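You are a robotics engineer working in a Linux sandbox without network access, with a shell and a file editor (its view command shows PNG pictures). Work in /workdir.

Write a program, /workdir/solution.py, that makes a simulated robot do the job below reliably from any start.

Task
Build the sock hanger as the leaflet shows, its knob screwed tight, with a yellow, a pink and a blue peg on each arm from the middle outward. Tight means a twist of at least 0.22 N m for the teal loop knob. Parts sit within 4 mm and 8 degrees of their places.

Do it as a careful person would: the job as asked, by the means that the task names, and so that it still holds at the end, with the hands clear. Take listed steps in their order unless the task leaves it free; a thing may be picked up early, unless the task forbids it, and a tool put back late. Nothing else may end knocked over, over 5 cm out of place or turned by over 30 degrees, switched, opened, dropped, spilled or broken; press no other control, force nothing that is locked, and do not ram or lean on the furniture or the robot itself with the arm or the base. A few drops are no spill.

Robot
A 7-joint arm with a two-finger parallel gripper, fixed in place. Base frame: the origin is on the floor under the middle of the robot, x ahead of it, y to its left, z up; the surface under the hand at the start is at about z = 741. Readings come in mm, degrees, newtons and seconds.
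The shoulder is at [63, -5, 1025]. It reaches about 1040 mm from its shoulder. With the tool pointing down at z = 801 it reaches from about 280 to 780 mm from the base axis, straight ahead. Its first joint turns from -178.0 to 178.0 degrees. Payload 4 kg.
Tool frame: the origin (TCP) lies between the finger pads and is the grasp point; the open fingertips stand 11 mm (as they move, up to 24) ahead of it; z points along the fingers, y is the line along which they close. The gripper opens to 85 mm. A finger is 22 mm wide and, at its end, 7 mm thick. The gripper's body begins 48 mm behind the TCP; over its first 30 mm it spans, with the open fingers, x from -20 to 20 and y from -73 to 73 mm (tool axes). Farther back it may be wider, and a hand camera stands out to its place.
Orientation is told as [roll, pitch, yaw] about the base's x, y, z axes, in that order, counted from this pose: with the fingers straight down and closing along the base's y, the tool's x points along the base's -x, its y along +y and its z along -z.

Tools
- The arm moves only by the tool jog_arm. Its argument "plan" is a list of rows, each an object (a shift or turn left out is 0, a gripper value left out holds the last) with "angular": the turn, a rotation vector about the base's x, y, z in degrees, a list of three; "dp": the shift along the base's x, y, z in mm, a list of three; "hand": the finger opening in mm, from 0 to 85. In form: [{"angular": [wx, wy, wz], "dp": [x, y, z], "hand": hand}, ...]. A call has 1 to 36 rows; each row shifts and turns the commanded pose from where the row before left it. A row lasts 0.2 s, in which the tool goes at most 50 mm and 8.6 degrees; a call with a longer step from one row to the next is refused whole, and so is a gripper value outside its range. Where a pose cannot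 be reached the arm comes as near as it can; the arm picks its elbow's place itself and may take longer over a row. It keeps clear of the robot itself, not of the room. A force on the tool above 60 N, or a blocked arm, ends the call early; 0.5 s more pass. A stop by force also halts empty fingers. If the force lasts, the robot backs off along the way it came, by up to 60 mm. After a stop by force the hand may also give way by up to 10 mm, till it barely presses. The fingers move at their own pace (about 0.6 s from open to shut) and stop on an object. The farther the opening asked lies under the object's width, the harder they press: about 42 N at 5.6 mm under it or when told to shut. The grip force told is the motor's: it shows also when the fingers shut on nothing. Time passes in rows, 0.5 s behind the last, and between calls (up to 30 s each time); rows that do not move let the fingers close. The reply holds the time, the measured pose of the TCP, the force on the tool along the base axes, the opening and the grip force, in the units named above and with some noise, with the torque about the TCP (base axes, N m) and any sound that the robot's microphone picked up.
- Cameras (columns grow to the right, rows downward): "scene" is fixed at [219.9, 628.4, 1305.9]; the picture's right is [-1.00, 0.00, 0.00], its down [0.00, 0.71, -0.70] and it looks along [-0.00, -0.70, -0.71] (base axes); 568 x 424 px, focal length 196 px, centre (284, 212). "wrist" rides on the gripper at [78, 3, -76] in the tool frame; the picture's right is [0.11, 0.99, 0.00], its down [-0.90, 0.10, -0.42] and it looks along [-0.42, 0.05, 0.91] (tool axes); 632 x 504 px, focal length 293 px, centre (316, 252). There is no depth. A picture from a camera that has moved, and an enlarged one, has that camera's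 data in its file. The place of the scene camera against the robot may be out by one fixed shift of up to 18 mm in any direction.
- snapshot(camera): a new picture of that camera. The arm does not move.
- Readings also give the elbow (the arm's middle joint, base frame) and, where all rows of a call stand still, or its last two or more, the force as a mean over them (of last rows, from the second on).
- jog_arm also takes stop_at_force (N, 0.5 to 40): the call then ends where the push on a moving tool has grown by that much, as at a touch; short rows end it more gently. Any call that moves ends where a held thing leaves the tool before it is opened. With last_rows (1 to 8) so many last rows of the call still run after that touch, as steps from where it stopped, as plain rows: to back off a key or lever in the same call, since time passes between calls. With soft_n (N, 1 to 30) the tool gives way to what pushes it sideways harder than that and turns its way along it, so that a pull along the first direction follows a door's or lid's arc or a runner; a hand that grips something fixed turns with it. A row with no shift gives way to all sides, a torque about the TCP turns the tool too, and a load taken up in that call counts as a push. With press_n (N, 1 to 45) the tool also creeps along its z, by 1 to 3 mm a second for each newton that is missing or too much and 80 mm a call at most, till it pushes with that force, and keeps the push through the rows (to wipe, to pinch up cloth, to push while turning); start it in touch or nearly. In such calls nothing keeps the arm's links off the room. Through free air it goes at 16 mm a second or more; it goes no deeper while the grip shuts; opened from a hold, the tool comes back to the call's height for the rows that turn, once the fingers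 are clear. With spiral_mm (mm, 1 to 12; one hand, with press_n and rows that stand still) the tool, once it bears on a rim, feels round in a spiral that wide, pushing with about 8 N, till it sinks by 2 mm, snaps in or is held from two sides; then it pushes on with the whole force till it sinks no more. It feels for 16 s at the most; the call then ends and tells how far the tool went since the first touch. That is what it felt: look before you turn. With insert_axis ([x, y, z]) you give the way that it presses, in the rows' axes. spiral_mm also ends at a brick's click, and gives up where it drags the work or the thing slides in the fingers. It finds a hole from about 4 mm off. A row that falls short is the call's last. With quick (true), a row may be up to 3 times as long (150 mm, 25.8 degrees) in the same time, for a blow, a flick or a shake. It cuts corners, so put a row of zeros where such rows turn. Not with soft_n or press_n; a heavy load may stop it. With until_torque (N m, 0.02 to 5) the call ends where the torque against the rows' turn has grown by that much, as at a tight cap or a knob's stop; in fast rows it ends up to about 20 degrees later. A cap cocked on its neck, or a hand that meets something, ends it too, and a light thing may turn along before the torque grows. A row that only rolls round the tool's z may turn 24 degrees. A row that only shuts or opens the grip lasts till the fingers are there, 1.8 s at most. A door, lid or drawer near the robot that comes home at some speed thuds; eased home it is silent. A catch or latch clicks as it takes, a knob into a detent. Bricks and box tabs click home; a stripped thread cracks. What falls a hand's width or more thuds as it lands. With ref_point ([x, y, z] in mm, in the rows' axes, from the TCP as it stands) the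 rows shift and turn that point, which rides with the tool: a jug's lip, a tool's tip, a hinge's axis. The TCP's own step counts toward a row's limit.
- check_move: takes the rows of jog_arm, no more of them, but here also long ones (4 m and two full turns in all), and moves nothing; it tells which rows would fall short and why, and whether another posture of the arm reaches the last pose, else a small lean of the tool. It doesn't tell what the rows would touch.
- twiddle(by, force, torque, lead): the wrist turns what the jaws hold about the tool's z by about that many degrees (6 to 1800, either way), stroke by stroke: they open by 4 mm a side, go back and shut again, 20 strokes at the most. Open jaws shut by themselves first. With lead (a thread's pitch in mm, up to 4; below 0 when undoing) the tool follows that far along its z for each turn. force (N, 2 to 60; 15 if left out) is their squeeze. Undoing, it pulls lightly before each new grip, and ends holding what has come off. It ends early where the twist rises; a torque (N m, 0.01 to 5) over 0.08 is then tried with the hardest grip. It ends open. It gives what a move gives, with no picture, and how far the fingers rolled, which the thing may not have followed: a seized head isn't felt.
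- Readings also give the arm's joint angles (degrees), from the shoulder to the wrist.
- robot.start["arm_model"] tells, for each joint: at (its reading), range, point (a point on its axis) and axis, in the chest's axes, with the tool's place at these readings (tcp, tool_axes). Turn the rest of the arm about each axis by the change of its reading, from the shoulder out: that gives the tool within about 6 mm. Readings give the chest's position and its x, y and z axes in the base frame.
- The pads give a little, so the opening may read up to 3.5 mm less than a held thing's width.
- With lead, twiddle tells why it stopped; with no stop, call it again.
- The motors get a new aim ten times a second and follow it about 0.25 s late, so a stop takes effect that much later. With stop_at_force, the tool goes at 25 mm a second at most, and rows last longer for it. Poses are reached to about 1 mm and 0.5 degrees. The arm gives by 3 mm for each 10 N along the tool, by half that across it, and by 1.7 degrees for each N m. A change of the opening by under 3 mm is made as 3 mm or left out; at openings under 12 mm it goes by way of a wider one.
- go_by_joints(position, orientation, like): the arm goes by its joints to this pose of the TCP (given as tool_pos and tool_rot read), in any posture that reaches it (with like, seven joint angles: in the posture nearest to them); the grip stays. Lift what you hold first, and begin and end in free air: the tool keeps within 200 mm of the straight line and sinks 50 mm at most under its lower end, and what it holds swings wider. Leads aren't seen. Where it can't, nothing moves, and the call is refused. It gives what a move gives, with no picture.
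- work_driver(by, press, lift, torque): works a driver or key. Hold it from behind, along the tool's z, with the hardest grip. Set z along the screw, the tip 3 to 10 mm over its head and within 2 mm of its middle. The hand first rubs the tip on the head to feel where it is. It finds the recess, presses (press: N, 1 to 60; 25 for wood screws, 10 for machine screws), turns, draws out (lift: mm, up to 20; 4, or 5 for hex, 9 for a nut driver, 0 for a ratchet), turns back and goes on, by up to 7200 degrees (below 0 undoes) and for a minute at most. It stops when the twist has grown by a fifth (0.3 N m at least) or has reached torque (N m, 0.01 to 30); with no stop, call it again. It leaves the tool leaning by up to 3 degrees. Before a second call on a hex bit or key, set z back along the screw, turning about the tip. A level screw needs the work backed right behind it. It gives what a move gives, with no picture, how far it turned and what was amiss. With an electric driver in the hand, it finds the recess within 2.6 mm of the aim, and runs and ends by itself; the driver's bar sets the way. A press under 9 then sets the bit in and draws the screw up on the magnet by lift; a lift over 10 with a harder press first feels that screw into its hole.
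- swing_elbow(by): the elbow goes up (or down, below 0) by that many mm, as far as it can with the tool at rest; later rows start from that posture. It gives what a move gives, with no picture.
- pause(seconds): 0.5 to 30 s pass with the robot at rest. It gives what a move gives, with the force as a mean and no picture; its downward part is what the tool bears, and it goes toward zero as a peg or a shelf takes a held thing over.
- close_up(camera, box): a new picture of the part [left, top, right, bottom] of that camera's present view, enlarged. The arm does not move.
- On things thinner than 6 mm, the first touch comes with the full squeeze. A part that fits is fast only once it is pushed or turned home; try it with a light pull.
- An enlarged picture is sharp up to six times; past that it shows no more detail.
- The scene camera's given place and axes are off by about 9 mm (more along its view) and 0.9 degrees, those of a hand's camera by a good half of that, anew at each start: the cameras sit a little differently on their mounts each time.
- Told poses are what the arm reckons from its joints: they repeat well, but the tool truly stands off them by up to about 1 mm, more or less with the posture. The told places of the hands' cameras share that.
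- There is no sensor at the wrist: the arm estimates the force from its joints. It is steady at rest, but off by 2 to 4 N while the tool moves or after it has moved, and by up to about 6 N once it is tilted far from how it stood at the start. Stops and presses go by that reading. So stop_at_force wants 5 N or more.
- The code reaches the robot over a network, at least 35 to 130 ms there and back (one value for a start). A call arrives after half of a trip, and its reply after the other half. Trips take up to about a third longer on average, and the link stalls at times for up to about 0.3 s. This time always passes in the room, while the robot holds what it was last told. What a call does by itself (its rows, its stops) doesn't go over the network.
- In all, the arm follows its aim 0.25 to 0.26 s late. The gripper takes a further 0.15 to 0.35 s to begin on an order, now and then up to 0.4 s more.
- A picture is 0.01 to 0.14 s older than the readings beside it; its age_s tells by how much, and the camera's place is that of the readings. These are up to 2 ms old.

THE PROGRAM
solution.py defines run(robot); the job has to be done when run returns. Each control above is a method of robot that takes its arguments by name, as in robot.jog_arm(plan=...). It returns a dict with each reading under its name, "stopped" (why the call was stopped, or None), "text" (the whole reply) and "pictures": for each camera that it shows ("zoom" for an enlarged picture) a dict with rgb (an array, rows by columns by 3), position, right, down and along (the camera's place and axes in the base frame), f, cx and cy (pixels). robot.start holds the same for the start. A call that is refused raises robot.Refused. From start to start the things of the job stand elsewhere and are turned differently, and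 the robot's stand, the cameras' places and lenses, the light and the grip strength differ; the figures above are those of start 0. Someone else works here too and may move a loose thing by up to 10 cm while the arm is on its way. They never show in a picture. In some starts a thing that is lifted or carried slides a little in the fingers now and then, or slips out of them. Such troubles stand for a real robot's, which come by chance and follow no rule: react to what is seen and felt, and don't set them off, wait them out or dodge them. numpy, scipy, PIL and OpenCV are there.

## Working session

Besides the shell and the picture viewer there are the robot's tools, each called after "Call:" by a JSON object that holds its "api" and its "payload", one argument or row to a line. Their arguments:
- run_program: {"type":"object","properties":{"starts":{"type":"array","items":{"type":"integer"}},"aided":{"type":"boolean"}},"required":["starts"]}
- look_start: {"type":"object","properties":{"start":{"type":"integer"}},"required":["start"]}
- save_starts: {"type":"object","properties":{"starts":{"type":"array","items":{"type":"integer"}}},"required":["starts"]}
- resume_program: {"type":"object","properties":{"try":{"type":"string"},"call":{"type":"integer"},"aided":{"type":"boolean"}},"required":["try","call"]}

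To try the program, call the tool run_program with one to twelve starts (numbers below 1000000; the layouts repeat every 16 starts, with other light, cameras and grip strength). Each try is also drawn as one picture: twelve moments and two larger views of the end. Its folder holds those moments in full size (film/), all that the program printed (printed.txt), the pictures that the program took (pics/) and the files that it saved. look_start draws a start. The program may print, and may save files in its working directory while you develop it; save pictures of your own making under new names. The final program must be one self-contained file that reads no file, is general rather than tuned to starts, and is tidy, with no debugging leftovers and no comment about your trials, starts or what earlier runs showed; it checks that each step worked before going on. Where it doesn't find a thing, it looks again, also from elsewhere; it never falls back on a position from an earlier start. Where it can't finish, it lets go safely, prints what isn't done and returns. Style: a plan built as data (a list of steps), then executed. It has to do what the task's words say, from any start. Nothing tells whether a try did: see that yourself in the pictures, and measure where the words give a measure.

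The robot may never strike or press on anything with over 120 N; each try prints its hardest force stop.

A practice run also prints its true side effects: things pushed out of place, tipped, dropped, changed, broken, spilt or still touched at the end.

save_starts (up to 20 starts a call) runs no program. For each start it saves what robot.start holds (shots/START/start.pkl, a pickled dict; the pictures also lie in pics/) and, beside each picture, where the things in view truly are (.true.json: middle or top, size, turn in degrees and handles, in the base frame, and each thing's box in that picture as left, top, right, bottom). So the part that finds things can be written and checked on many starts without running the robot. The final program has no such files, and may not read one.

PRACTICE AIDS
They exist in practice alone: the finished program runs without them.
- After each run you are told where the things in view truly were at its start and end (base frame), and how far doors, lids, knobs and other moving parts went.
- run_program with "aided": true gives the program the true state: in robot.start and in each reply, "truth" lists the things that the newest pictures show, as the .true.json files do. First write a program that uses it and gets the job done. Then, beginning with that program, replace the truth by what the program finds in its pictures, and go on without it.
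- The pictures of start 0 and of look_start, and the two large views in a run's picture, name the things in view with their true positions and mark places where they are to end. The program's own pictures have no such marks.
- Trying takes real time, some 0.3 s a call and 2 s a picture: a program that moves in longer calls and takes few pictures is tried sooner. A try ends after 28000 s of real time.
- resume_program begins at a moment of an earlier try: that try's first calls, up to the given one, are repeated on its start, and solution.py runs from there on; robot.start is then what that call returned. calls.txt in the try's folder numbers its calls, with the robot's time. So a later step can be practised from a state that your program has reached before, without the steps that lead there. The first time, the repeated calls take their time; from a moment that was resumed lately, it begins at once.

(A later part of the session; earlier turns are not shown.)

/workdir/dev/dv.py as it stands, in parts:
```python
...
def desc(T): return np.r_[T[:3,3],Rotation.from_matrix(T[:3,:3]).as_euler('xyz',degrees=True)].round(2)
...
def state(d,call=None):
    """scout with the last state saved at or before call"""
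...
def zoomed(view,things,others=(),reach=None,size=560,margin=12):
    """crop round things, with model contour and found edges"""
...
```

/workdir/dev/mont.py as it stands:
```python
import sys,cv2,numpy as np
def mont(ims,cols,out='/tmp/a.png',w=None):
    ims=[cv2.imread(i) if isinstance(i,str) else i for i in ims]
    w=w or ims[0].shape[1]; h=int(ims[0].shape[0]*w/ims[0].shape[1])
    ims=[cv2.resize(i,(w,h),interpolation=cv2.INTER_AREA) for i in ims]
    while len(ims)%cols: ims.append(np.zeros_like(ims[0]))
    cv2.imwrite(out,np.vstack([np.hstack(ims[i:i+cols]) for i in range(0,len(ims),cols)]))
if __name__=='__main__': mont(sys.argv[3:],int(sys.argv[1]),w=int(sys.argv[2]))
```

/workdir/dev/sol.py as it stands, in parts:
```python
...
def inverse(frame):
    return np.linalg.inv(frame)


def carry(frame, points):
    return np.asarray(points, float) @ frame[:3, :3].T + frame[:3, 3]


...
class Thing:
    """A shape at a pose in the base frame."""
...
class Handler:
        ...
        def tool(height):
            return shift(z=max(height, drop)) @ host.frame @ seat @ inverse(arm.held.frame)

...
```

```bash
cd /workdir && cat src/70_handler.py src/80_builder.py
```

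```text
# ---------------------------------------------------------------- taking and putting

BACK = 55.0
IN_HAND = (3, 0.7, 0.6, 0.5, 6, 0.5)


@dataclass(eq=False)
class Move:
    """A part, a grip on it and the frame that it is to get."""
    part: Thing
    grip: Grip
    goal: np.ndarray


class Planner:
    """Chooses grips that are in reach and clear of the surroundings at both ends of a move."""

    def __init__(self, reach, scene):
        self.reach, self.scene = reach, scene

    def lift_of(self, part):
        return self.scene.scale * SHANK_LENGTH + 8 if hangs(part) else 35

    def free_way(self, tool, opening, *but):
        return all(self.scene.clearance(hand_at(tool @ shift(z=-back), opening), *but) > 0.7 for back in (0, 25, BACK))

    def play(self, part, grip):
        """The widest gap beside each finger with which the hand gets to that grip, or 0."""
        tool = part.frame @ grip.frame
        lifted = (hand_at(shift(z=share * self.lift_of(part)) @ tool, grip.width) for share in (0, 0.5, 1))
        if (any(self.scene.clearance(hand, part) < 0.7 for hand in lifted)
                or part.clearance(hand_at(tool, grip.width + 14)) < 1):
            return 0
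        return next((play for play in (10, 7, 5, 3.5, 2.5) if self.free_way(tool, grip.width + 3 * play, part)), 0)

    def drop(self, move):
        """How far over its goal the part must be let go for the fingers to stay clear."""
        return next((drop for drop in (1, 2.5, 5, 8, 11)
                     if self.free_way(shift(z=drop) @ move.goal @ move.grip.frame, move.grip.width + 12, move.part)), np.inf)

    def effort(self, tool):
        low = self.reach.strain(tool) if tool[2, 2] < 0.1 else np.inf
        return max(low, self.reach.strain(shift(z=60) @ tool)) if low < np.inf else low

    def choose(self, parts, goals, onward=lambda move: 0):
        """The easiest move of one of the parts to one of the goals, or None."""
        def surcharge(move):
            gaps = play(move.part, move.grip)
            cost = (10 - gaps) / 6 + self.drop(move) / 10 if gaps else np.inf
            return cost + onward(move) if cost < np.inf else cost

        play, options = functools.cache(self.play), []
        for part in parts:
            for grip in self.scene.kinds[part.kind].grips:
                tool = part.frame @ grip.frame
                cost = grip.cost + self.effort(tool) if tool[2, 2] < -0.4 else np.inf
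                if cost < np.inf:
                    options += [(cost + self.effort(goal @ grip.frame), Move(part, grip, goal)) for goal in goals]
        return cheapest(options, surcharge)

    def redirect(self, move, goals):
        """The move with the same grip to the easiest of the goals, or None."""
        return cheapest([(self.effort(goal @ move.grip.frame), Move(move.part, move.grip, goal)) for goal in goals],
                        lambda other: self.drop(other) / 10)

    def vacant_hooks(self, part):
        hooks = self.scene.hooks(self.scene.fixtures["rack"]) if part.kind in PEGS else []
        return [hook @ turn(z=spin) for hook in hooks for spin in (0, 180)
                if self.scene.clearance(part.at(hook), part, self.scene.fixtures["rack"]) > 3]

    def resting_places(self, part):
        """Where the part, only turned about the vertical, has room to lie on the tray."""
        frames = []
        for y, yaw in itertools.product((-55, 0, 55), range(0, 360, 30)):
            spot = carry(self.scene.fixtures["tray"].frame, ((WALL_NEAR + WALL_FAR) / 2, y, 0))
            level = shift(*spot) @ turn(z=yaw) @ shift(*-part.middle[:2], -part.bottom) @ part.frame
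            heights = (shift(z=height) @ level for height in (1, 5, WALL_HEIGHT + 2))
            frames += itertools.islice((frame for frame in heights if self.scene.clearance(part.at(frame), part) > 0.3), 1)
        return frames

    def stopover(self, part, goals):
        """A move after which the part can be gripped anew for one of the goals, or None."""
        @functools.cache
        def onward(number):
            move = self.choose([part.at(stops[number])], goals)
            return self.effort(move.part.frame @ move.grip.frame) if move else 10

        stops = self.vacant_hooks(part) + ([] if hangs(part) else self.resting_places(part))
        numbers = {id(stop): number for number, stop in enumerate(stops)}
        self.scene.loose.remove(part)
        move = self.choose([part], stops, lambda move: onward(numbers[id(move.goal)]))
        self.scene.loose.append(part)
        return move


class Handler:
    """Picks parts up and puts them down."""

    def __init__(self, scout):
        self.scout, self.pilot, self.arm, self.scene = scout, scout.pilot, scout.arm, scout.scene
        self.planner = Planner(self.arm.reach, self.scene)
        self.move = None

    def reach_for(self, part, grip, slack):
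        """Brings the open fingers round a part, after a last look at it."""
        arm = self.arm
        near = arm.reach.drawn_in(part.frame @ grip.frame @ shift(z=-BACK))
        self.pilot.rise()
        arm.grip(grip.width + 2 * self.planner.play(part, grip))
        self.pilot.hover(near)
        if self.scout.check_hanger(glance=True):
            raise Trouble("the stand has been moved")
        self.pilot.travel(near)
        seen = self.scene.refit(part, [arm.look(part.points, 15)], slack)
        note("  seen", inverse(part.frame) @ seen.frame, seen.quality)  #D
        if seen.quality < 0.5:
            if part in self.scene.loose:
                self.scene.loose.remove(part)
            raise Trouble(f"the {part.kind} is no longer where it was")
        part.frame = seen.frame
        tool = part.frame @ grip.frame
        arm.slide(tool @ shift(z=-32))
        if not all(arm.creep(tool @ shift(z=-left)) for left in (18, 4, 0)) and gap(arm.frame, tool)[0] > 3:
            self.back_off()
            raise Trouble(f"the fingers met something on their way to the {part.kind}")

    def take(self, move):
        arm, part, grip, self.move = self.arm, move.part, move.grip, move
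        note("take", part.kind, part.frame, "grip", grip.frame, grip.width, grip.cost, self.planner.play(part, grip))  #D
        self.reach_for(part, grip, HANGING if hangs(part) else (5, 5, 0.7, 2.5, 2.5, 5))
        arm.grip(0)
        note("  shut", arm.opening, inverse(part.frame @ grip.frame) @ arm.frame, arm.force)  #D
        self.scene.loose.remove(part)
        if abs(arm.opening - grip.width) > 4:
            self.let_go(max(arm.opening, grip.width))
            raise Trouble(f"the fingers did not get the {part.kind}")
        arm.held = part.at(inverse(arm.frame) @ part.frame)
        arm.held.frame[1, 3] = inverse(grip.frame)[1, 3]
        arm.slide(shift(z=self.planner.lift_of(part)) @ arm.frame, 10)
        note("  lifted", arm.opening, arm.force, arm.reading["stopped"])  #D

    def view_held(self, points):
        """Measures how the part sits in the fingers, in a picture that also shows the points."""
        def slipped(tilt, sag):
            guess = held.at(shift(z=-sag) @ pads @ turn(y=tilt) @ inverse(pads) @ held.frame)
            return fit(guess, [view], IN_HAND, 3, self.scene.things(), view.tool)

        arm = self.arm
        view = arm.look(np.vstack([arm.load(arm.frame)[0].points, points]))
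        held = view.blockers.pop()
        pads = view.tool @ shift(z=fingertip(arm.opening) - 7)
        seen = slipped(0, 0)
        if seen.quality < 0.85:
            other = best(slipped(tilt, sag) for tilt in (0, -7, 7, -15, 15) for sag in (0, 3, 7))
            seen = other if other.quality > seen.quality + 0.05 else seen
        note("  held", inverse(held.frame) @ seen.frame, seen.quality, arm.opening)  #D
        if seen.quality < 0.4:
            raise Trouble(f"the {held.kind} sits askew in the fingers")
        view.blockers.append(seen)
        arm.held = held.at(inverse(view.tool) @ seen.frame)
        return view

    def line_up(self, host, seat):
        """Measures the held part and its host in one picture."""
        scene, view = self.scene, self.view_held(carry(host.frame @ seat, circle(40, 0)))
        if host is scene.stand:
            seen = scene.fit_hanger(host.frame, [view])
            note("  host", inverse(host.frame) @ seen.frame, seen.quality)  #D
            if seen.quality > 0.6:
                scene.move_hanger(seen.frame)
        elif host.kind == "arm":
            seen = scene.refit(host, [view], (3, 3, 0.1, 0.2, 0.2, 2))
            note("  host", inverse(host.frame) @ seen.frame, seen.quality)  #D
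            if seen.quality > 0.6:
                host.frame = seen.frame

    def put(self, host, seats, depth):
        """Lowers the held part by depth into the handiest of the host's seats and lets go; gives that seat."""
        def aim():
            move = self.planner.redirect(self.move, [host.frame @ seat for seat in seats])
            if not move:
                raise Trouble(f"the {arm.held.kind} cannot be set in with this grip")
            return inverse(host.frame) @ move.goal, self.planner.drop(move)

        def tool(height):
            return shift(z=max(height, drop)) @ host.frame @ seat @ inverse(arm.held.frame)

        arm, moved = self.arm, True
        while moved:
            seat, drop = aim()
            self.pilot.hover(tool(depth + 16))
            moved = self.scout.check_hanger(glance=host in self.scene.fixtures.values())
        self.pilot.travel(tool(depth + 16))
        for _ in range(3):
            for height in (7, 3):
                self.line_up(host, seat)
                arm.slide(tool(depth + height), 5)
            free = arm.force
            for height in sorted({max(drop, stage) for stage in (depth + 1, depth - 3, depth - 8, drop)}, reverse=True):
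                blocked = not arm.creep(tool(height)) or (arm.force - free)[2] > 6
                note("  at", height, inverse(host.frame @ seat) @ arm.frame @ arm.held.frame, arm.force - free, blocked, arm.reading.get("sound"))  #D
                if blocked:
                    break
            if (arm.frame - tool(0))[2, 3] < max(3, depth - 15):
                self.let_go(self.move.grip.width)
                return seat
            arm.slide(tool(depth + 10), 10)
        raise Trouble(f"the {arm.held.kind} does not go in")

    def put_aside(self, move):
        """Sets the held part down at the move's goal in the rack or on the tray."""
        part = move.part.at(move.goal)
        in_rack = hangs(part) and self.scene.fixtures["rack"].clearance(part) < 0
        host = self.scene.fixtures["rack" if in_rack else "tray"]
        self.put(host, [inverse(host.frame) @ move.goal], in_rack * self.scene.scale * SHANK_LENGTH)

    def unload(self):
        """Sets down what the fingers still hold."""
        for part in self.arm.load(self.arm.frame):
            move = (self.planner.redirect(self.move, self.planner.vacant_hooks(part))
                    or self.planner.redirect(self.move, self.planner.resting_places(part)))
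            if not move:
                raise Trouble(f"there is no room to set the {part.kind} down")
            self.put_aside(move)

    def back_off(self):
        self.arm.slide(self.arm.reach.drawn_in(self.arm.frame @ shift(z=-BACK)), 15)

    def let_go(self, width):
        self.arm.held = None
        self.arm.grip(width + 10)
        self.back_off()
# ---------------------------------------------------------------- the plan

TIGHT = 0.22
THREAD_PITCH = 1.25


@dataclass(frozen=True)
class Place:
    """Where a part belongs on its host, and how deep it goes in."""
    name: str
    kind: str
    host: str
    depth: float
    x: float = 0.0
    z: float = 0.0
    yaw: float = 0.0

    def seat(self, scale):
        return turn(z=self.yaw) @ shift(scale * self.x, 0, scale * self.z)


@dataclass(frozen=True)
class Step:
    """A method of the builder, with the places that it concerns."""
    title: str
    action: str
    places: tuple = ()


SOCKETS = tuple(Place(f"arm {side + 1}", "arm", "stand", TENON_DEPTH, SOCKET_OFFSET, yaw=90 * side) for side in range(4))
COVER = Place("cover", "cover", "stand", STUD_HEIGHT - BAR_HEIGHT, z=BAR_HEIGHT)
KNOB_STARTED = Place("knob", "knob", "stand", KNOB_LEAD_IN, z=STUD_HEIGHT - KNOB_LEAD_IN)
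KNOB = Place("knob", "knob", "stand", 0, z=BAR_HEIGHT + COVER_HEIGHT)
SLOTS = [tuple(Place(f"{peg} on {socket.name}", peg, socket.name, SHANK_LENGTH, SLOT_FIRST + rank * SLOT_PITCH, BAR_HEIGHT)
               for socket in SOCKETS) for rank, peg in enumerate(PEGS)]

PLAN = [
    Step("find the kit", "survey"),
    Step("set the four arms into the hub", "mount", SOCKETS),
    Step("lay the cover on the arms", "mount", (COVER,)),
    Step("set the knob on the stud", "mount", (KNOB_STARTED,)),
    Step("screw the knob tight", "tighten", (*SOCKETS, COVER, KNOB)),
    Step("hang a yellow peg in each inner slot", "mount", SLOTS[0]),
    Step("hang a pink peg in each middle slot", "mount", SLOTS[1]),
    Step("hang a blue peg in each outer slot", "mount", SLOTS[2]),
    Step("check the whole hanger", "review", (*SOCKETS, COVER, KNOB, *itertools.chain(*SLOTS))),
]


def surely_tight(twists):
    """Whether the latest torque readings lie above the mark by more than their noise explains."""
    return any(np.mean(twists[-count:]) - 0.42 / np.sqrt(count) > TIGHT for count in range(3, len(twists) + 1))


class Builder:
    """Carries out the steps of the plan."""

    def __init__(self, robot):
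        self.arm, self.scene = Arm(robot), Scene()
        self.pilot = Pilot(self.arm, self.scene)
        self.scout = Scout(self.pilot)
        self.handler = Handler(self.scout)
        self.planner = self.handler.planner

    def perform(self, step):
        """Does a step; after a mishap it takes stock and tries again, as long as it gets on."""
        mishaps = []
        while True:
            try:
                if mishaps and step.places:
                    self.recover(step.places)
                return getattr(self, step.action)(*step.places)
            except Trouble as trouble:
                mishaps.append(len(self.scene.hanger))
                if mishaps.count(mishaps[-1]) > 5:
                    raise
                print(f"Trying again to {step.title}, as {trouble}.")

    def recover(self, places):
        self.handler.unload()
        near = self.arm.frame[:3, 3]
        self.pilot.rise()
        self.arm.grip(85)
        self.scout.check_hanger()
        empty = [place for place in places if place.name not in self.scene.hanger and self.scout.missing(place.kind)]
        views = self.view_hanger() if empty else []
        for place in empty:
            part = self.seated(place, views)
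            if part and self.scout.missing(place.kind):
                self.scene.hanger[place.name] = part
        self.scout.restock(near)

    def survey(self):
        self.scout.survey()
        note("scale", self.scene.scale * 100, "table", self.scene.table, "fix", self.arm.fix)  #D

    def home(self, place):
        return self.scene.hanger[place.host].frame @ place.seat(self.scene.scale)

    def mount(self, *places):
        """Fills those places that are empty."""
        def awkward(part):
            return part.frame[2, 2] < 0.7 or np.linalg.norm((part.middle - scene.stand.middle)[:2]) < 200

        scene, name = self.scene, places[0].kind
        spins = [turn(z=spin) for spin in scene.kinds[name].spins]
        for _ in range(len(places) + 5):
            empty = [place for place in places if place.name not in scene.hanger]
            if not empty:
                return
            save_state(self.scout, name)  #D
            parts = [part for part in scene.loose if part.kind == name]
            goals = [self.home(place) @ spin for place in empty for spin in spins]
            move = self.planner.choose(filter(awkward, parts), goals) or self.planner.choose(parts, goals)
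            if not move:
                self.shift_for_grip(parts, goals)
                continue
            place = min(empty, key=lambda place: gap(self.home(place), move.goal)[0])
            host = scene.hanger[place.host]
            self.handler.take(move)
            seat = self.handler.put(host, [place.seat(scene.scale) @ spin for spin in spins], scene.scale * place.depth)
            scene.hanger[place.name] = move.part.at(host.frame @ seat)
            self.inspect(place, [self.arm.look(scene.hanger[place.name].points, 15)])
        raise Trouble(f"no grip suits the {name}")

    def shift_for_grip(self, parts, goals):
        """Lays one of the parts down anew, so that it can be gripped as the goals require."""
        move = next(filter(None, (self.planner.stopover(part, goals) for part in parts)), None)
        if not move:
            raise Trouble("the part is out of the hand's reach" if parts else "a part is missing")
        note("STOPOVER", move.goal)  #D
        self.handler.take(move)
        self.handler.put_aside(move)
        self.scout.restock(move.goal[:3, 3])

    def seated(self, place, views):
        """The part that the views show sitting in its place, or None."""
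        scene, home = self.scene, self.home(place)
        kind = scene.kinds[place.kind]
        part = scene.hanger.get(place.name, Thing(place.kind, kind.shape, home))
        seen = scene.refit(part, views, (3, 3, 1.5, 3, 3, 5))
        offset = np.linalg.norm(seen.middle - part.at(home).middle)
        skew = min(gap(home @ turn(z=spin), seen.frame)[1] for spin in kind.spins)
        skew = angle(home[:3, 2], seen.frame[:3, 2]) if len(kind.spins) > 2 else skew
        note("  seated", place.name, inverse(home) @ seen.frame, seen.quality, offset, skew)  #D
        return seen if seen.quality > 0.5 and offset < 4 and skew < 8 else None

    def inspect(self, place, views):
        """Makes sure, with a closer look if need be, that a part sits in its place."""
        hanger = self.scene.hanger
        part = self.seated(place, views)
        if not part:
            self.pilot.rise()
            self.arm.grip(85)
            self.scout.check_hanger()
            part = self.seated(place, self.scout.two_views(hanger[place.name].middle, hanger[place.name].radius + 10))
        if not part:
            del hanger[place.name]
            raise Trouble(f"the {place.name} is not in its place")
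        hanger[place.name].frame = part.frame

    def view_hanger(self):
        views = self.scout.two_views(self.scene.stand.frame[:3, 3], 180)
        seen = self.scene.fit_hanger(self.scene.stand.frame, views)
        if seen.quality > 0.6:
            self.scene.move_hanger(seen.frame)
        return views

    def tighten(self, *clamped):
        """Runs the knob down its thread, then turns it on by small steps till the twist is enough."""
        arm, scene, knob = self.arm, self.scene, self.scene.hanger["knob"]
        save_state(self.scout, "tighten")  #D
        knob.frame = shift(*scene.stand.frame[:2, 3], knob.frame[2, 3]) @ turn(z=bearing(knob.frame[:3, 0]))
        upright = [grip for grip in scene.kinds["knob"].grips if grip.frame[2, 2] < -0.999]
        grip = cheapest([(abs(arm.reach.joints(knob.frame @ grip.frame)[3] - 60), grip) for grip in upright],
                        lambda grip: 0 if self.planner.play(knob, grip) else np.inf)
        if not grip:
            raise Trouble("the hand has no room over the knob")
        self.handler.reach_for(knob, grip, (1, 1, 1, 0.01, 0.01, 10))
        twists = []
        if any(arm.do("twiddle", by=720, force=20, torque=0.1, lead=THREAD_PITCH)["stopped"] for _ in range(6)):
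            arm.follow(arm.reach.line(arm.frame, pose((knob.frame @ grip.frame)[:3, :3], arm.frame[:3, 3]),
                                      arm.spin_to(knob.frame @ grip.frame)))
            arm.grip(0)
            while len(twists) < 45 and not surely_tight(twists):
                twists.append(arm.do("jog_arm", plan=[{"angular": [0, 0, -2]}, {}, {}])["wrist_torque"][2])
        note("twists", np.array(twists), arm.force)  #D
        self.handler.let_go(grip.width)
        self.pilot.rise()
        arm.do("swing_elbow", by=200)
        arm.grip(85)
        for place in clamped if twists else ():
            scene.hanger[place.name].frame = self.home(place)
        self.scout.check_hanger()
        views = self.view_hanger()
        knob.frame = best(fit(knob.at(knob.frame @ turn(z=yaw)), views, (1, 1, 3, 1, 1, 15), 3, scene.things(knob))
                          for yaw in range(0, 180, 20)).frame
        if not surely_tight(twists):
            raise Trouble("the knob does not get tight")
        for place in clamped:
            self.inspect(place, views)

    def review(self, *places):
        """Looks the hanger over, after hanging up any peg that has come off."""
        for place in places:
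            self.mount(place)
        self.pilot.rise()
        self.arm.grip(85)
        self.scout.check_hanger()
        views = self.view_hanger()
        for place in places:
            self.inspect(place, views)

    def stand_clear(self):
        self.handler.unload()
        self.pilot.rise()
        self.arm.grip(85)
        self.arm.slide(self.arm.reach.drawn_in(shift(z=60) @ self.arm.frame))


def run(robot):
    builder, steps = Builder(robot), list(PLAN)
    try:
        while steps:
            builder.perform(steps[0])
            steps.pop(0)
        print("The hanger is built.")
    except Trouble as trouble:
        print(f"Stopped, as {trouble}. Not done: {'; '.join(step.title for step in steps)}.")
    try:
        builder.stand_clear()
    except Trouble as trouble:
        print(f"The hand is not clear, as {trouble}.")
```

```bash
cd /workdir && cat dev/rec.py dev/dv.py dev/x_res.py dev/build.py dev/pics.py dev/ed.py
```

```text
def recorded(run):
    import pickle,traceback,time,builtins
    class Rec:
        def __init__(s,robot): s._r=robot; s.start=robot.start; s.Refused=robot.Refused; s.log=[('start',{},s._strip(robot.start))]; s.truth=robot.start.get('truth')
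        def _strip(s,r):
            r=dict(r); r['pictures']={k:{kk:vv for kk,vv in v.items() if kk!='rgb'} for k,v in r.get('pictures',{}).items()}; return r
        def __getattr__(s,name):
            def call(**kw):
                try: r=getattr(s._r,name)(**kw)
                except s.Refused as e:
                    s.log.append((name,kw,{'refused':str(e),'pictures':{}})); raise
                s.log.append((name,kw,s._strip(r)))
                if r.get('truth'): s.truth=r['truth']
                if len(s.log)%50==0: pickle.dump(s.log,open('log.pkl','wb'))
                return r
            return call
    def wrapped(robot):
        rec=Rec(robot); out=open('out.txt','w')
        def pr(*a,**k): builtins.print('[%d]'%(len(rec.log)-1),*a,file=out,flush=True)
        globals()['print']=pr; globals()['REC']=rec
        np.set_printoptions(linewidth=200,suppress=True,precision=2)
        try: run(rec)
        except Exception: pr('CRASH',traceback.format_exc()); builtins.print('CRASH')
        finally: pickle.dump(rec.log,open('log.pkl','wb'))
    return wrapped

def save_state(scout,tag=''):
    import pickle
    arm,scene,pilot=scout.arm,scout.scene,scout.pilot
    pickle.dump((arm.fix,arm.balance,scene.scale,scene.table,[[(k,t.kind,t.frame) for k,t in d] for d in (scene.fixtures.items(),enumerate(scene.loose),scene.hanger.items())],arm.held and (arm.held.kind,arm.held.frame)),open('state%d.pkl'%(len(REC.log)-1),'wb')); note('SAVED',tag)
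def restore(robot,d,call):
    import pickle
    d='/workdir/runs/'+d; first=pickle.load(open(d+'/log.pkl','rb'))[0][2]
    r=robot.pause(seconds=.5); robot.start={**first,**r,'arm_model':first['arm_model']}; robot.log[0]=('start',{},robot.start)
    arm=Arm(robot); sc=Scene(); pilot=Pilot(arm,sc); scout=Scout(pilot)
    arm.fix,arm.balance,s,sc.table,(fx,lo,bu),held=pickle.load(open(d+'/state%d.pkl'%call,'rb')); sc.scale=s; sc.kinds=kinds_of(s)
    def mk(k,f): return Thing(k,stand_shape(s) if k=='stand' else foot_shape(s) if k=='foot' else leaflet_shape() if k=='leaflet' else sc.kinds[k].shape,f)
    sc.fixtures={n:mk(k,f) for n,k,f in fx}; sc.loose=[mk(k,f) for n,k,f in lo]; sc.hanger={n:mk(k,f) for n,k,f in bu}
    arm.held=held and mk(*held)
    return scout
def truth(*names):
    for t in REC.truth or ():
        if any(n in t['name'] for n in names): note('   TRUTH',{k:v for k,v in t.items() if k not in('box','boxes')})
import sys,pickle,glob,json,os
sys.path.insert(0,'/workdir/dev')
os.system('python3 /workdir/dev/build.py')
import sol
from sol import *
from mont import mont
np.set_printoptions(linewidth=200,suppress=True,precision=2)
def draw(view,things,others=(),col=(0,0,255)):
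    im=np.clip(view.rgb[:,:,::-1],0,255).astype(np.uint8).copy()
    for t in things:
        eye=carry(inverse(t.frame),view.eye); per=view.focus/np.linalg.norm(eye-t.shape.middle)
        p,a,o=contour(t.shape,eye,max(.5,5/per)); P=carry(t.frame,p); k=view.shows(P,others)
        for u,kk in zip(view.project(P),k):
            if abs(u).max()<3000: cv2.circle(im,(int(u[0]*16),int(u[1]*16)),14,col if kk else (255,128,0),-1,cv2.LINE_AA,4)
        u=view.project(t.middle)
        if abs(u).max()<3000: cv2.putText(im,'%.2f'%t.quality,(int(u[0]),int(u[1])),0,.5,(255,255,255),1)
    return im
def desc(T): return np.r_[T[:3,3],Rotation.from_matrix(T[:3,:3]).as_euler('xyz',degrees=True)].round(2)
def toolof(r): return pose(Rotation.from_euler('xyz',r['tool_rot'],degrees=True).as_matrix()@np.diag([-1.,1,-1]),r['tool_pos'])
from scipy.spatial import cKDTree
def fit_dims(names,cases,rounds=4,reach=1.0,verbose=True):
    """cases: (make(), frame, views)"""
    x0=np.array([getattr(sol,n) for n in names],float); x=x0.copy(); frames=[c[1] for c in cases]
    def setp(x):
        for n,v in zip(names,x): setattr(sol,n,float(v))
    for it in range(rounds):
        setp(x); H=np.eye(len(x))/4; g=(x-x0)/4; allr=[]
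        for ci,(make,_,views) in enumerate(cases):
            t=fit(Thing('x',make(),frames[ci]),views,reach=1.5); frames[ci]=t.frame
            obs=[]
            for v in views:
                e=find_edges(t,v,reach if it<rounds-1 else reach/2); C=carry(inverse(v.frame)@t.frame,e.points); C=C-e.planes*(C*e.planes).sum(1)[:,None]; k=e.weights>.5; obs.append(C[k]/C[k,2:])
            def res(shape,m):
                out=[]
                for k,(v,o) in enumerate(zip(views,obs)):
                    F=shift(*(m[3+3*k:6+3*k] if k else (0,0,0)))@t.frame@nudge(m); M=inverse(v.frame)@F
                    p,a,_=contour(shape,inverse(M)[:3,3],.25); C=carry(M,p); A=a@M[:3,:3].T
                    j=cKDTree(C[:,:2]/C[:,2:]).query(o[:,:2])[1]; out.append(((o*C[j,2:]-C[j])*A[j]).sum(1))
                return np.concatenate(out)
            n=3+3*len(views); sh=make(); r=res(sh,np.zeros(n)); allr.append(r)
            Jp=np.array([(res(sh,.02*np.eye(n)[i])-r)/.02 for i in range(n)]).T; Jx=[]
            for i in range(len(x)):
                setp(x+.02*np.eye(len(x))[i]); Jx.append((res(make(),np.zeros(n))-r)/.02)
            setp(x); Jx=np.array(Jx).T
            tol=[.5,.3,.15,.1,.1,.1,.1][it]
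            w=(1/(1+(r/tol)**2)**2/.2**2)*(abs(Jx).max(1)<3)*(abs(Jp).max(1)<4)
            Hp=Jp.T@(Jp*w[:,None])+np.diag(np.r_[np.full(6,.01),np.full(n-6,1/.09)]); B=Jx.T@(Jp*w[:,None])
            H+=Jx.T@(Jx*w[:,None])-B@np.linalg.solve(Hp,B.T); g+=Jx.T@(r*w)-B@np.linalg.solve(Hp,Jp.T@(r*w))
        x=x-np.linalg.solve(H,g)
    setp(x); sd=np.sqrt(np.diag(np.linalg.inv(H)))
    print(', '.join('%s=%.2f(%.2f)'%a for a in zip(names,x,sd)),'| med',np.median(abs(np.concatenate(allr))).round(3))
    return [fit(Thing('x',c[0](),f),c[2],reach=1) for c,f in zip(cases,frames)]
class Log:
    def __init__(s,d):
        if isinstance(d,int): d=glob.glob('/workdir/runs/%03d_*'%d)[0]
        s.d=d; s.L=pickle.load(open(d+'/log.pkl','rb')); s.files={}
        fs=sorted(glob.glob(d+'/pics/*.png'),key=lambda f:int(os.path.basename(f).split('_')[0]))
        fs=[f for f in fs if not os.path.basename(f).startswith('000_')]
        s.pics=[i for i,(n,kw,r) in enumerate(s.L) if i and r['pictures']]
        s.files=dict(zip(s.pics,fs[-len(s.pics):] if len(fs)-len(s.pics) in (1,2) else fs))
    def pic(s,i):
        p=dict(list(s.L[i][2]['pictures'].values())[0]); p['rgb']=cv2.imread(s.files[i])[:,:,::-1].copy(); return p
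    def reading(s,i):
        while 'tool_pos' not in s.L[i][2]: i-=1
        return s.L[i][2]
    def view(s,i,fix=np.eye(4),bal=(1,1,1)):
        v=View(s.pic(i),fix,bal); r=s.reading(i); v.tool=toolof(r); v.blockers=[Thing('fingers',finger_shape(round(r['opening'])),v.tool)]; return v
def surveys():
    cal=pickle.load(open('/workdir/dev/cal.pkl','rb'))
    for d,(fix,hub,scale) in cal.items():
        L=Log(d); vs=[L.view(i,fix) for i in L.pics[7:13]]
        w=colours_at(carry(hub,scale*np.vstack([circle(35,1.5),circle(35,-146),circle(55,-146)])),vs+[L.view(i,fix) for i in L.pics[1:4]],[Thing('s',stand_shape(scale),hub)]); L.nw=(w.max(1)<248).sum(); w=np.median(w[w.max(1)<248],0); bal=w.mean()/w
        L.V=[L.view(i,fix,bal) for i in L.pics[:15]]; L.hub=hub; L.scale=scale; L.table=hub[2,3]-HUB_HEIGHT*scale; L.T=L.L[0][2]['truth']; L.n=int(d.split('start')[1]); L.white=w
        yield L
class End(BaseException): pass
class Replay:
    class Refused(Exception): pass
    def __init__(s,d,stop=None): s.log=Log(d); s.i=0; s.start=s.log.L[0][2]; s.stop=stop or len(s.log.L)-1
    def __getattr__(s,name):
        def call(**kw):
            s.i+=1
            if s.i>s.stop or s.log.L[s.i][0]!=name: raise End(s.i)
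            r=dict(s.log.L[s.i][2])
            if 'refused' in r: raise s.Refused(r['refused'])
            if r['pictures']: r['pictures']={list(r['pictures'])[0]:s.log.pic(s.i)}
            return r
        return call
def hsv(c): return cv2.cvtColor(np.float32(c).reshape(1,-1,3),cv2.COLOR_RGB2HSV)[0]*[1,100,1]
def state(d,call=None):
    """scout with the last state saved at or before call"""
    d=d if '/' in d else '/workdir/runs/'+d
    ns=sorted(int(os.path.basename(f)[5:-4]) for f in glob.glob(d+'/state*.pkl')); n=max(k for k in ns if call is None or k<=call)
    R=Replay(d); R.i=0
    while R.log.L[R.i+1][0]!='snapshot': R.i+=1
    arm=Arm(R); sc=Scene(); L=R.log; arm.reading=L.reading(call or n)
    arm.fix,arm.balance,s,sc.table,(fx,lo,bu),held=pickle.load(open(d+'/state%d.pkl'%n,'rb')); sc.scale=s; sc.kinds=kinds_of(s)
    def mk(k,f): return Thing(k,stand_shape(s) if k=='stand' else foot_shape(s) if k=='foot' else leaflet_shape() if k=='leaflet' else sc.kinds[k].shape,f)
    sc.fixtures={n:mk(k,f) for n,k,f in fx}; sc.loose=[mk(k,f) for n,k,f in lo]; sc.hanger={n:mk(k,f) for n,k,f in bu}; arm.held=held and mk(*held)
    S=Scout(Pilot(arm,sc)); S.L=L; S.v=lambda i:L.view(i,arm.fix,arm.balance); return S
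def zoomed(view,things,others=(),reach=None,size=560,margin=12):
    """crop round things, with model contour and found edges"""
    p=view.project(np.vstack([t.points for t in things])); p=np.clip(p,0,view.size); a=p.min(0)-margin; n=(np.ptp(p,axis=0)+2*margin).max(); k=size/n
    im=cv2.warpAffine(np.clip(view.rgb[:,:,::-1],0,255).astype(np.uint8),np.float32([[k,0,-a[0]*k],[0,k,-a[1]*k]]),(size,size),flags=cv2.INTER_CUBIC)
    for t in things:
        e=find_edges(t,view,reach or 1,[o for o in (*others,*things) if o is not t]); P=carry(t.frame,e.points); m=e.misses(inverse(view.frame)@t.frame)
        Q=P-(e.planes@view.frame[:3,:3].T)*m[:,None]
        for u,q,w in zip((view.project(P)-a)*k,(view.project(Q)-a)*k,e.weights):
            cv2.circle(im,(int(u[0]*16),int(u[1]*16)),18,(0,0,255),-1,cv2.LINE_AA,4)
            if reach and w>.3: cv2.circle(im,(int(q[0]*16),int(q[1]*16)),18,(0,255,0) if w>.8 else (255,0,0),-1,cv2.LINE_AA,4)
    cv2.putText(im,' '.join('%.2f'%t.quality for t in things[:4]),(5,20),0,.6,(0,255,255),2)
    return im
RES=('013_start0',225,4)
def run(robot):
    scout=restore(robot,*RES[:2]); b=Builder.__new__(Builder); b.scout=scout; b.arm,b.scene,b.pilot=scout.arm,scout.scene,scout.pilot; b.handler=Handler(scout); b.planner=b.handler.planner
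    for t in b.scene.things():
        u,_,v=np.linalg.svd(t.frame[:3,:3]); t.frame[:3,:3]=u@v
    for step in PLAN[RES[2]:]: b.perform(step)
    b.stand_clear()
import glob,sys
src='\n\n'.join(open(f).read() for f in sorted(glob.glob('/workdir/src/*.py')))
DBG='''
def desc(T): return np.r_[T[:3,3],Rotation.from_matrix(T[:3,:3]).as_euler('xyz',degrees=True)].round(1)
def note(*a): print(*[desc(x) if getattr(x,'shape',0)==(4,4) else '%.2f'%x if isinstance(x,(float,np.floating)) else x for x in a])
'''
open('/workdir/dev/sol.py','w').write(src+DBG)
if len(sys.argv)>1:
    if sys.argv[1]=='final': out=''.join(l for l in src.splitlines(True) if not l.rstrip().endswith('#D'))
    else: out=src+DBG+'\n\n'+open('/workdir/dev/rec.py').read()+''.join('\n\n'+open(f).read() for f in sys.argv[2:])+'\nrun=recorded(run)\n'
    open('/workdir/solution.py','w').write(out)
from dv import *
L=Log('/workdir/runs/'+sys.argv[1]); ims=[]
for a in sys.argv[4:]:
    i=min(L.pics,key=lambda k:abs(k-int(a))); im=cv2.imread(L.files[i]); cv2.putText(im,str(i),(5,25),0,.8,(0,255,255),2); ims.append(im)
mont(ims,int(sys.argv[2]),'/tmp/m.png',int(sys.argv[3]))
def sub(p,a,b,n=1):
    import glob
    p=glob.glob('/workdir/src/%s*'%p)[0] if isinstance(p,int) else p
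    s=open(p).read(); assert a in s,(p,a); open(p,'w').write(s.replace(a,b) if n==0 else s.replace(a,b,n))
def between(p,a,b,new):
    import glob
    p=glob.glob('/workdir/src/%s*'%p)[0] if isinstance(p,int) else p
    s=open(p).read(); i=s.index(a); j=s.index(b,i) if b else len(s); open(p,'w').write(s[:i]+new+s[j:])
```

```bash
cd /workdir && ls runs | tail -8; sed -n '/SAVED yellow/,$p' runs/016_start0/out.txt | cut -c1-200 | head -150
```

```text
013_start4
013_start9
014_start0
015_start0
016_start0
016_start1
016_start4
016_start6
[241] SAVED yellow peg
[241] take yellow peg [499.6 -70.5 806.9   0.   -0.   73.1] grip [   0.     0.    26.5 -180.     0.   -90. ] 11.50 0.00 10
[244]   hanger [-0.3 -0.  -0.   0.  -0.  -0. ] 1.00
[246]   seen [-0.4  0.5  0.   0.   0.   0.2] 0.98
[251]   shut 11.50 [ 0.2 -0.2 -0.3  0.1  0.   0.4] [1.16 0.41 2.74]
[252]   lifted 11.50 [-0.18 -0.53  0.21] None
[255]   hanger [-0.4  0.  -0.   0.  -0.   0. ] 0.93
[257]   held [ 0.9  3.4 -2.6 -2.   0.6 -0.2] 0.86 11.50
[257]   host [-0.3 -0.2  0.1 -0.1  0.1  0. ] 0.93
[259]   held [ 0.1 -0.   0.   0.1  0.2 -0. ] 0.87 11.50
[259]   host [ 0.1  0.   0.1 -0.   0.2  0.1] 1.00
[261]   at 51.01 [ 0.3 -0.4 50.6 -0.2 -0.1  0.3] [-1.   -0.6  -0.03] False None
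[262]   at 47.01 [-0.7 -0.  47.8 -0.2 -0.1 -0.2] [-0.51 -1.51 -0.45] False None
[263]   at 42.01 [-0.1  0.1 41.3  0.3 -0.2 -0.2] [ 0.75 -0.87  0.82] False None
[264]   creep stop (np.float64(26.935191965991294), np.float64(0.4100689043022216)) [ 1.91 -0.57  1.36] [-0.5  0.5  0.4] [-0.5, 0.5, 0.4]
[265]   at 1 [ 0.2  1.4  6.4  0.3 -0.2 -0.2] [-2.14  2.15  6.43] True None
[268]   seated yellow peg on arm 1 [-0.3  2.3  2.7  0.2 -0.5  0.1] 0.86 3.56 0.49
[268] SAVED yellow peg
[268] take yellow peg [ 563.8 -140.7  806.9    0.    -0.    73.1] grip [   0.     0.    26.5 -180.     0.   -90. ] 11.50 0.00 10
[272]   hanger [-0.1  0.5  0.   0.  -0.  -0.1] 0.92
[274]   seen [-0.2  0.8  0.  -0.  -0.  -2.7] 1.00
[279]   shut 11.50 [-0.3 -0.2 -0.3  0.3 -0.1  0.4] [-0.23  0.57  3.84]
[280]   lifted 11.50 [-0.19 -0.79  2.44] None
[283]   hanger [-0.5 -0.1 -0.  -0.   0.  -0.1] 0.85
[285]   held [ 0.6  0.4 -0.  -0.2  0.2 -0. ] 0.80 11.50
[285]   host [-0.  -0.2  0.   0.1  0.1  0.2] 0.99
[287]   held [ 0.5  2.3 -2.5 -1.3  0.4  0.2] 0.75 11.50
[287]   host [ 0.2 -0.2  0.   0.1  0.1  0. ] 1.00
[289]   at 51.01 [ 0.8  0.5 51.2  0.1  0.  -0. ] [-0.18  0.37  0.16] False None
[290]   at 47.01 [-0.9 -0.5 46.9 -0.1 -0.5 -0. ] [ 0.71 -0.5  -0.76] False None
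[291]   at 42.01 [-0.   0.2 41.8 -0.4  0.1 -0. ] [2.06 0.73 0.32] False None
[292]   creep stop (np.float64(22.75509394212589), np.float64(0.14667381501042423)) [ 1.48 -0.4   2.26] [-0.7 -1.5 -0.1] [-0.7, -1.5, -0.1]
[293]   creep stop (np.float64(15.454892778093415), np.float64(0.26950106619122255)) [ 1.48 -0.4   2.26] [-2.5 -2.7 -0.6] [-2.5, -2.7, -0.6]
[293]   at 1 [ 0.7  0.6 16.4  0.2  0.1 -0. ] [-1.92 -1.57 -2.54] True None
[296]   seated yellow peg on arm 2 [ 0.7  1.3  0.3 -0.1 -2.   0.2] 0.31 1.90 2.01
[299]   hanger [ 0.2 -0.3 -0.   0.   0.  -0.2] 0.74
[304]   seated yellow peg on arm 2 [ 0.8  1.2  1.2 -2.2  2.   2.7] 0.36 1.35 4.06
[304] Trying again to hang a yellow peg in each inner slot, as the yellow peg on arm 2 is not in its place.
[307]   hanger [ 0.3 -0.4  0.   0.   0.  -0.3] 0.72
[311]   seated yellow peg on arm 2 [ 1.1  0.8 -0.1 -0.1  0.3  0.6] 0.13 1.27 0.64
[311]   seated yellow peg on arm 3 [ 0.1  0.3 -0.  -0.1  0.1  0. ] 0.00 0.26 0.11
[311]   seated yellow peg on arm 4 [ 0. -0. -0.  0.  0.  0.] 0.00 0.03 0.01
[387] SAVED yellow peg
[387] take yellow peg [592.  -48.  806.9   0.   -0.   73.1] grip [   0.     0.    26.5 -180.     0.   -90. ] 11.50 0.00 10
[391]   hanger [ 0.5  0.1  0.   0.   0.  -1.4] 0.86
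[393]   seen [-0.7 -0.1  0.   0.   0.   0.1] 0.95
[398]   shut 11.50 [-0.2 -0.6  0.  -0.1 -0.2 -0.3] [ 0.19 -0.37  1.94]
[399]   lifted 11.50 [-0.94 -2.01  1.93] None
[402]   hanger [ 0.6 -0.2 -0.   0.   0.  -0.2] 0.77
[404]   held [ 0.5  1.   0.2 -0.1  0.5  0.1] 0.76 11.50
[404]   host [-0.3  0.6  0.1  0.   0.1 -1.8] 0.93
[406]   held [ 0.1 -0.1  0.   0.1  0.1  0.1] 0.84 11.50
[406]   host [-0.3 -0.2  0.1 -0.   0.1 -0.5] 0.91
[408]   creep stop (np.float64(11.442746940766861), np.float64(0.34127805594517224)) [-3.13 -1.26 26.28] [-0.4 -0.2  3. ] [-0.4, -0.2, 3.0]
[409]   creep stop (np.float64(11.56028152055128), np.float64(0.2879665424878678)) [-3.13 -1.26 26.28] [0.8 0.  1. ] [0.8, 0.0, 1.0]
[409]   at 51.01 [-0.4 -0.5 62.6  0.1 -0.1 -0.2] [  3.93   1.26 -25.28] True None
[411]   held [-0.   0.1 -0.   0.3  0.1 -0. ] 0.67 11.50
[411]   host [ 0.3  0.1  0.   0.   0.1 -0.6] 0.89
[413]   held [ 0.  -0.   0.   0.   0.1 -0. ] 0.70 11.50
[413]   host [ 0.  -0.1  0.1  0.   0.1 -0.1] 0.91
[415]   creep stop (np.float64(11.442537378719631), np.float64(0.353929930971448)) [-3.76 -2.53 29.15] [ 0.7 -0.4  4.6] [0.7, -0.4, 4.6]
[416]   creep stop (np.float64(11.531232517641843), np.float64(0.23349885233382742)) [-3.76 -2.53 29.15] [1.2 0.  3.1] [1.2, 0.0, 3.1]
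[416]   at 51.01 [-1.2 -0.3 62.5  0.1  0.2  0.1] [  4.96   2.53 -26.05] True None
[418]   held [ 0.4  2.4 -2.4 -1.1  0.6  0.1] 0.72 11.50
[418]   host [-0.   0.  -0.   0.   0.1 -0. ] 0.89
[420]   held [ 0.  -0.1  0.1  0.   0.2 -0. ] 0.72 11.50
[420]   host [ 0.1 -0.   0.   0.   0.1 -0.1] 0.90
[422]   creep stop (np.float64(9.499767620392097), np.float64(0.41867003089551574)) [-3.72 -2.88 22.66] [-0.1 -0.7  2. ] [-0.1, -0.7, 2.0]
[423]   creep stop (np.float64(9.499767620392097), np.float64(0.3692988237470063)) [-3.72 -2.88 22.66] [-0.8 -0.3  2.2] [-0.8, -0.3, 2.2]
[423]   at 51.01 [-0.9 -0.1 60.5 -0.1  0.1  0.3] [  2.92   2.58 -20.46] True None
[424] Trying again to hang a yellow peg in each inner slot, as the yellow peg does not go in.
[427]   hanger [-0.1 -0.1 -0.   0.   0.   0.1] 0.98
[429]   held [0.2 0.  0.1 0.1 0.4 0. ] 0.95 11.50
[431]   held [ 0.  0. -0. -0.  0.  0.] 0.95 11.50
[433]   at 51.01 [ 0.7 -0.1 50.7  0.1 -0.3 -0.2] [-0.3  -0.28  0.43] False None
[434]   at 47.01 [-0.4  0.9 46.9 -0.1  0.2 -0.1] [-0.96 -0.23 -1.17] False None
[435]   at 42.01 [-0.1 -0.4 42.2 -0.1 -0.1  0.2] [-0.52 -0.15 -0.7 ] False None
[436]   creep stop (np.float64(2.531196287532644), np.float64(0.22638543574394218)) [ 1.12 -0.17  1.45] [1.2 0.4 0.4] [1.2, 0.4, 0.4]
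[437]   at 1 [0.3 0.  1.7 0.3 0.  0.2] [-1.6  -0.37 -0.3 ] False None
[442]   hanger [ 0.1 -0.5 -0.   0.  -0.   0.2] 1.00
[446]   seated yellow peg on arm 2 [-1.1  0.  -0.1 -0.  -0.4  0.7] 0.54 1.02 0.85
[446]   seated yellow peg on arm 3 [-0. -0. -0.  0. -0.  0.] 0.00 0.02 0.01
[446]   seated yellow peg on arm 4 [ 0.1 -0.   0.   0.   0.  -0. ] 0.00 0.07 0.03
[453] SAVED yellow peg
[453] take yellow peg [499.6 -70.5 806.9   0.   -0.   73.1] grip [   0.     0.    26.5 -180.     0.   -90. ] 11.50 0.00 10
[458]   hanger [-0.2  0.4  0.   0.   0.   0.2] 0.99
[460]   seen [-0.9 -2.4  0.   0.   0.  -0. ] 1.00
[465]   shut 11.50 [-0.  -0.3  0.3 -0.   0.2  0.1] [0.28 0.3  0.68]
[466]   lifted 11.50 [ 0.4  -0.23  0.78] None
[469]   hanger [-0.4  0.  -0.  -0.  -0.   0.1] 0.80
[471]   held [ 0.8  2.6 -2.7 -1.   0.4  0. ] 0.88 11.50
[471]   host [ 0.4 -0.4  0.1  0.1  0.1  0.3] 1.00
[473]   held [ 0.2  0.9  0.2 -0.9  0.3  0.1] 0.92 11.50
[473]   host [-0.1  0.1  0.   0.2  0.   0. ] 1.00
[475]   at 51.01 [-0.3 -0.6 51.4 -0.2 -0.  -0.3] [ 0.08 -0.48  0.41] False None
[476]   at 47.01 [ 0.1 -0.3 46.1 -0.2 -0.   0.2] [-0.59 -0.37  0.1 ] False None
[477]   at 42.01 [-0.  -0.5 42.1 -0.2 -0.   0.2] [-0.35  0.24  1.6 ] False None
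[478]   creep stop (np.float64(10.106266737771644), np.float64(0.6970545441588939)) [0.26 1.03 1.22] [ 0.2 -2.1  0.1] [0.2, -2.1, 0.1]
[479]   creep stop (np.float64(8.856511943212467), np.float64(0.40264485311422554)) [0.26 1.03 1.22] [ 0.6 -3.  -0.4] [0.6, -3.0, -0.4]
[479]   at 1 [ 0.4  0.8  9.8  0.2 -0.1 -0.3] [-0.01 -3.79 -0.02] True None
[482]   seated yellow peg on arm 3 [-0.1  2.3  0.2 -1.7  0.   2.3] 0.39 1.78 2.85
[485]   hanger [ 0.4  0.4  0.  -0.   0.  -1.2] 0.69
[490]   seated yellow peg on arm 3 [-1.5  2.2 -0.2 -0.4  1.7 -0.1] 0.51 2.95 1.74
[490] SAVED yellow peg
[490] take yellow peg [ 393.1 -139.3  806.9    0.    -0.    73.1] grip [   0.     0.    26.5 -180.     0.   -90. ] 11.50 0.00 10
[495]   seen [ 0.5 -1.6  0.  -0.  -0.  -8.9] 0.97
[500]   shut 11.50 [-0.5  0.3 -0.4 -0.3 -0.2 -0.1] [ 1.67 -1.4   2.58]
[501]   lifted 11.50 [ 1.29 -1.09 -1.06] None
[504]   hanger [-0.5 -0.5  0.  -0.   0.   1.2] 0.80
[506]   held [ 0.5  0.9  0.2 -0.4  0.3  0.3] 0.82 11.50
[506]   host [-0.3  0.  -0.   0.1  0.  -0. ] 1.00
[508]   held [-0.   0.  -0.   0.  -0.   0.1] 0.77 11.50
[508]   host [ 0.1  0.1 -0.1  0.1  0.  -0. ] 1.00
[510]   at 51.01 [-0.4 -0.9 51.4  0.4 -0.4  0.2] [0.58 0.59 0.55] False None
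[511]   at 47.01 [ 0.   0.6 46.9 -0.   0.2 -0.3] [ 1.46  0.72 -0.07] False None
[512]   at 42.01 [-0.3 -1.  41.9 -0.   0.2  0.2] [ 0.47 -0.06  0.02] False None
[513]   at 1 [ 0.2  0.6  1.  -0.  -0.2 -0.3] [0.12 0.49 0.73] False None
[516]   seated yellow peg on arm 4 [  0.4   0.5   0.5   0.3   0.1 179.3] 0.91 0.78 0.73
[516] SAVED pink peg
[516] take pink peg [ 549.7 -187.   806.9    0.    -0.    73.1] grip [   0.     0.    26.5 -180.     0.   -90. ] 11.50 0.00 10
[520]   hanger [ 0.2  1.1 -0.   0.   0.   0.1] 0.98
[522]   seen [ 0.4 -0.9  0.  -0.  -0.  -0.1] 0.95
[527]   shut 11.50 [ 0.1  0.2  0.2  0.3 -0.1  0.2] [-1.71 -1.62 -0.11]
[528]   lifted 11.50 [-0.05  0.32 -0.6 ] None
[531]   hanger [-0.1  0.4  0.   0.  -0.  -0. ] 0.71
[533]   held [ 0.6  1.  -0.1  0.1  0.1 -0.3] 0.80 11.50
[533]   host [ 0.1 -0.5 -0.  -0.1  0.  -1.1] 0.79
[535]   held [ 0.1  0.1 -0.2 -0.4  0.1 -0.3] 0.77 11.50
[535]   host [ 0.1  0.2 -0.2 -0.1 -0.1 -0. ] 0.78
[537]   at 51.01 [ 0.  -0.3 51.8  0.3  0.1  0.1] [-0.39  0.34 -0.72] False None
[538]   at 47.01 [-0.4  0.1 46.5  0.2 -0.4  0.1] [-0.66 -0.55  0.48] False None
[539]   at 42.01 [-0.4 -0.2 41.9 -0.2  0.2  0.1] [-0.47 -0.26  1.17] False None
[540]   at 1 [-0.2  0.3  2.3 -0.2  0.2  0.1] [ 0.54 -0.74  3.08] False None
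[543]   seated pink peg on arm 1 [-0.6  0.6 -0.   0.3 -0.3  0.5] 0.67 0.86 0.64
[543] SAVED pink peg
[543] take pink peg [421.3 -46.7 807.    0.   -0.   73.1] grip [   0.     0.    26.5 -180.     0.   -90. ] 11.50 0.00 10
[547]   hanger [-0.2 -0.2  0.   0.   0.   0.1] 0.73
[549]   seen [ 0.4 -1.   0.   0.   0.   4. ] 0.70
[554]   shut 11.50 [-0.3 -0.3 -0.3 -0.2  0.1  0. ] [0.16 1.4  1.91]
[555]   lifted 11.50 [-0.56  0.17  0.41] None
[557] Trying again to hang a pink peg in each middle slot, as the arm does not get where it is sent.
[559]   hanger [0.  0.1 0.  0.  0.  0. ] 0.89
[561]   held [ 0.4  0.4  0.2 -0.   0.5  0.1] 0.72 11.50
[563]   held [ 0.2 -0.1  0.1  0.1  0.4  0.2] 0.77 11.50
[565]   at 51.01 [-0.1 -0.1 50.7  0.2  0.3 -0.3] [-1.64  0.38  0.52] False None
[566]   at 47.01 [-0.6 -0.4 46.7  0.3 -0.2  0.2] [-2.08  1.79  1.63] False None
[567]   at 42.01 [ 0.5 -0.3 42.5 -0.3  0.2 -0.3] [-1.41  0.95  2.13] False None
[568]   at 1 [-0.3 -0.3  0.8 -0.1 -0.1  0.2] [-1.31  0.62  1.6 ] False None
[573]   hanger [0.  0.2 0.  0.  0.  0.1] 0.93
[577]   seated pink peg on arm 2 [ 0.   0.1 -0.  -0.   0.  -0. ] 0.00 0.05 0.02
```

```bash
cd /workdir && cat > dev/t20.py <<'E'
from dv import *
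S=state('016_start0',257); L=S.L; sc=S.scene
ims=[]
for i in (257,287,429,533):
    v=S.v(i); name='yellow peg' if i<520 else 'pink peg'
    g=sc.kinds[name].grips
    G=[x for x in g if abs(desc(x.frame)[5]+90)<1 and x.cost==0][0]
    t=Thing(name,sc.kinds[name].shape,v.tool@inverse(G.frame))
    print(v.size,v.focus,carry(inverse(t.frame),v.eye))
    ims.append(zoomed(v,[t],reach=3,size=700))
mont(ims,2,'/tmp/m.png',1400)
E
PYTHONPATH=dev python3 dev/t20.py
```

```text
Traceback (most recent call last):
  File "/workdir/dev/t20.py", line 1, in <module>
    from dv import *
  File "/workdir/dev/dv.py", line 4, in <module>
    import sol
  File "/workdir/dev/sol.py", line 12, in <module>
    import cv2
ModuleNotFoundError: No module named 'cv2'
```

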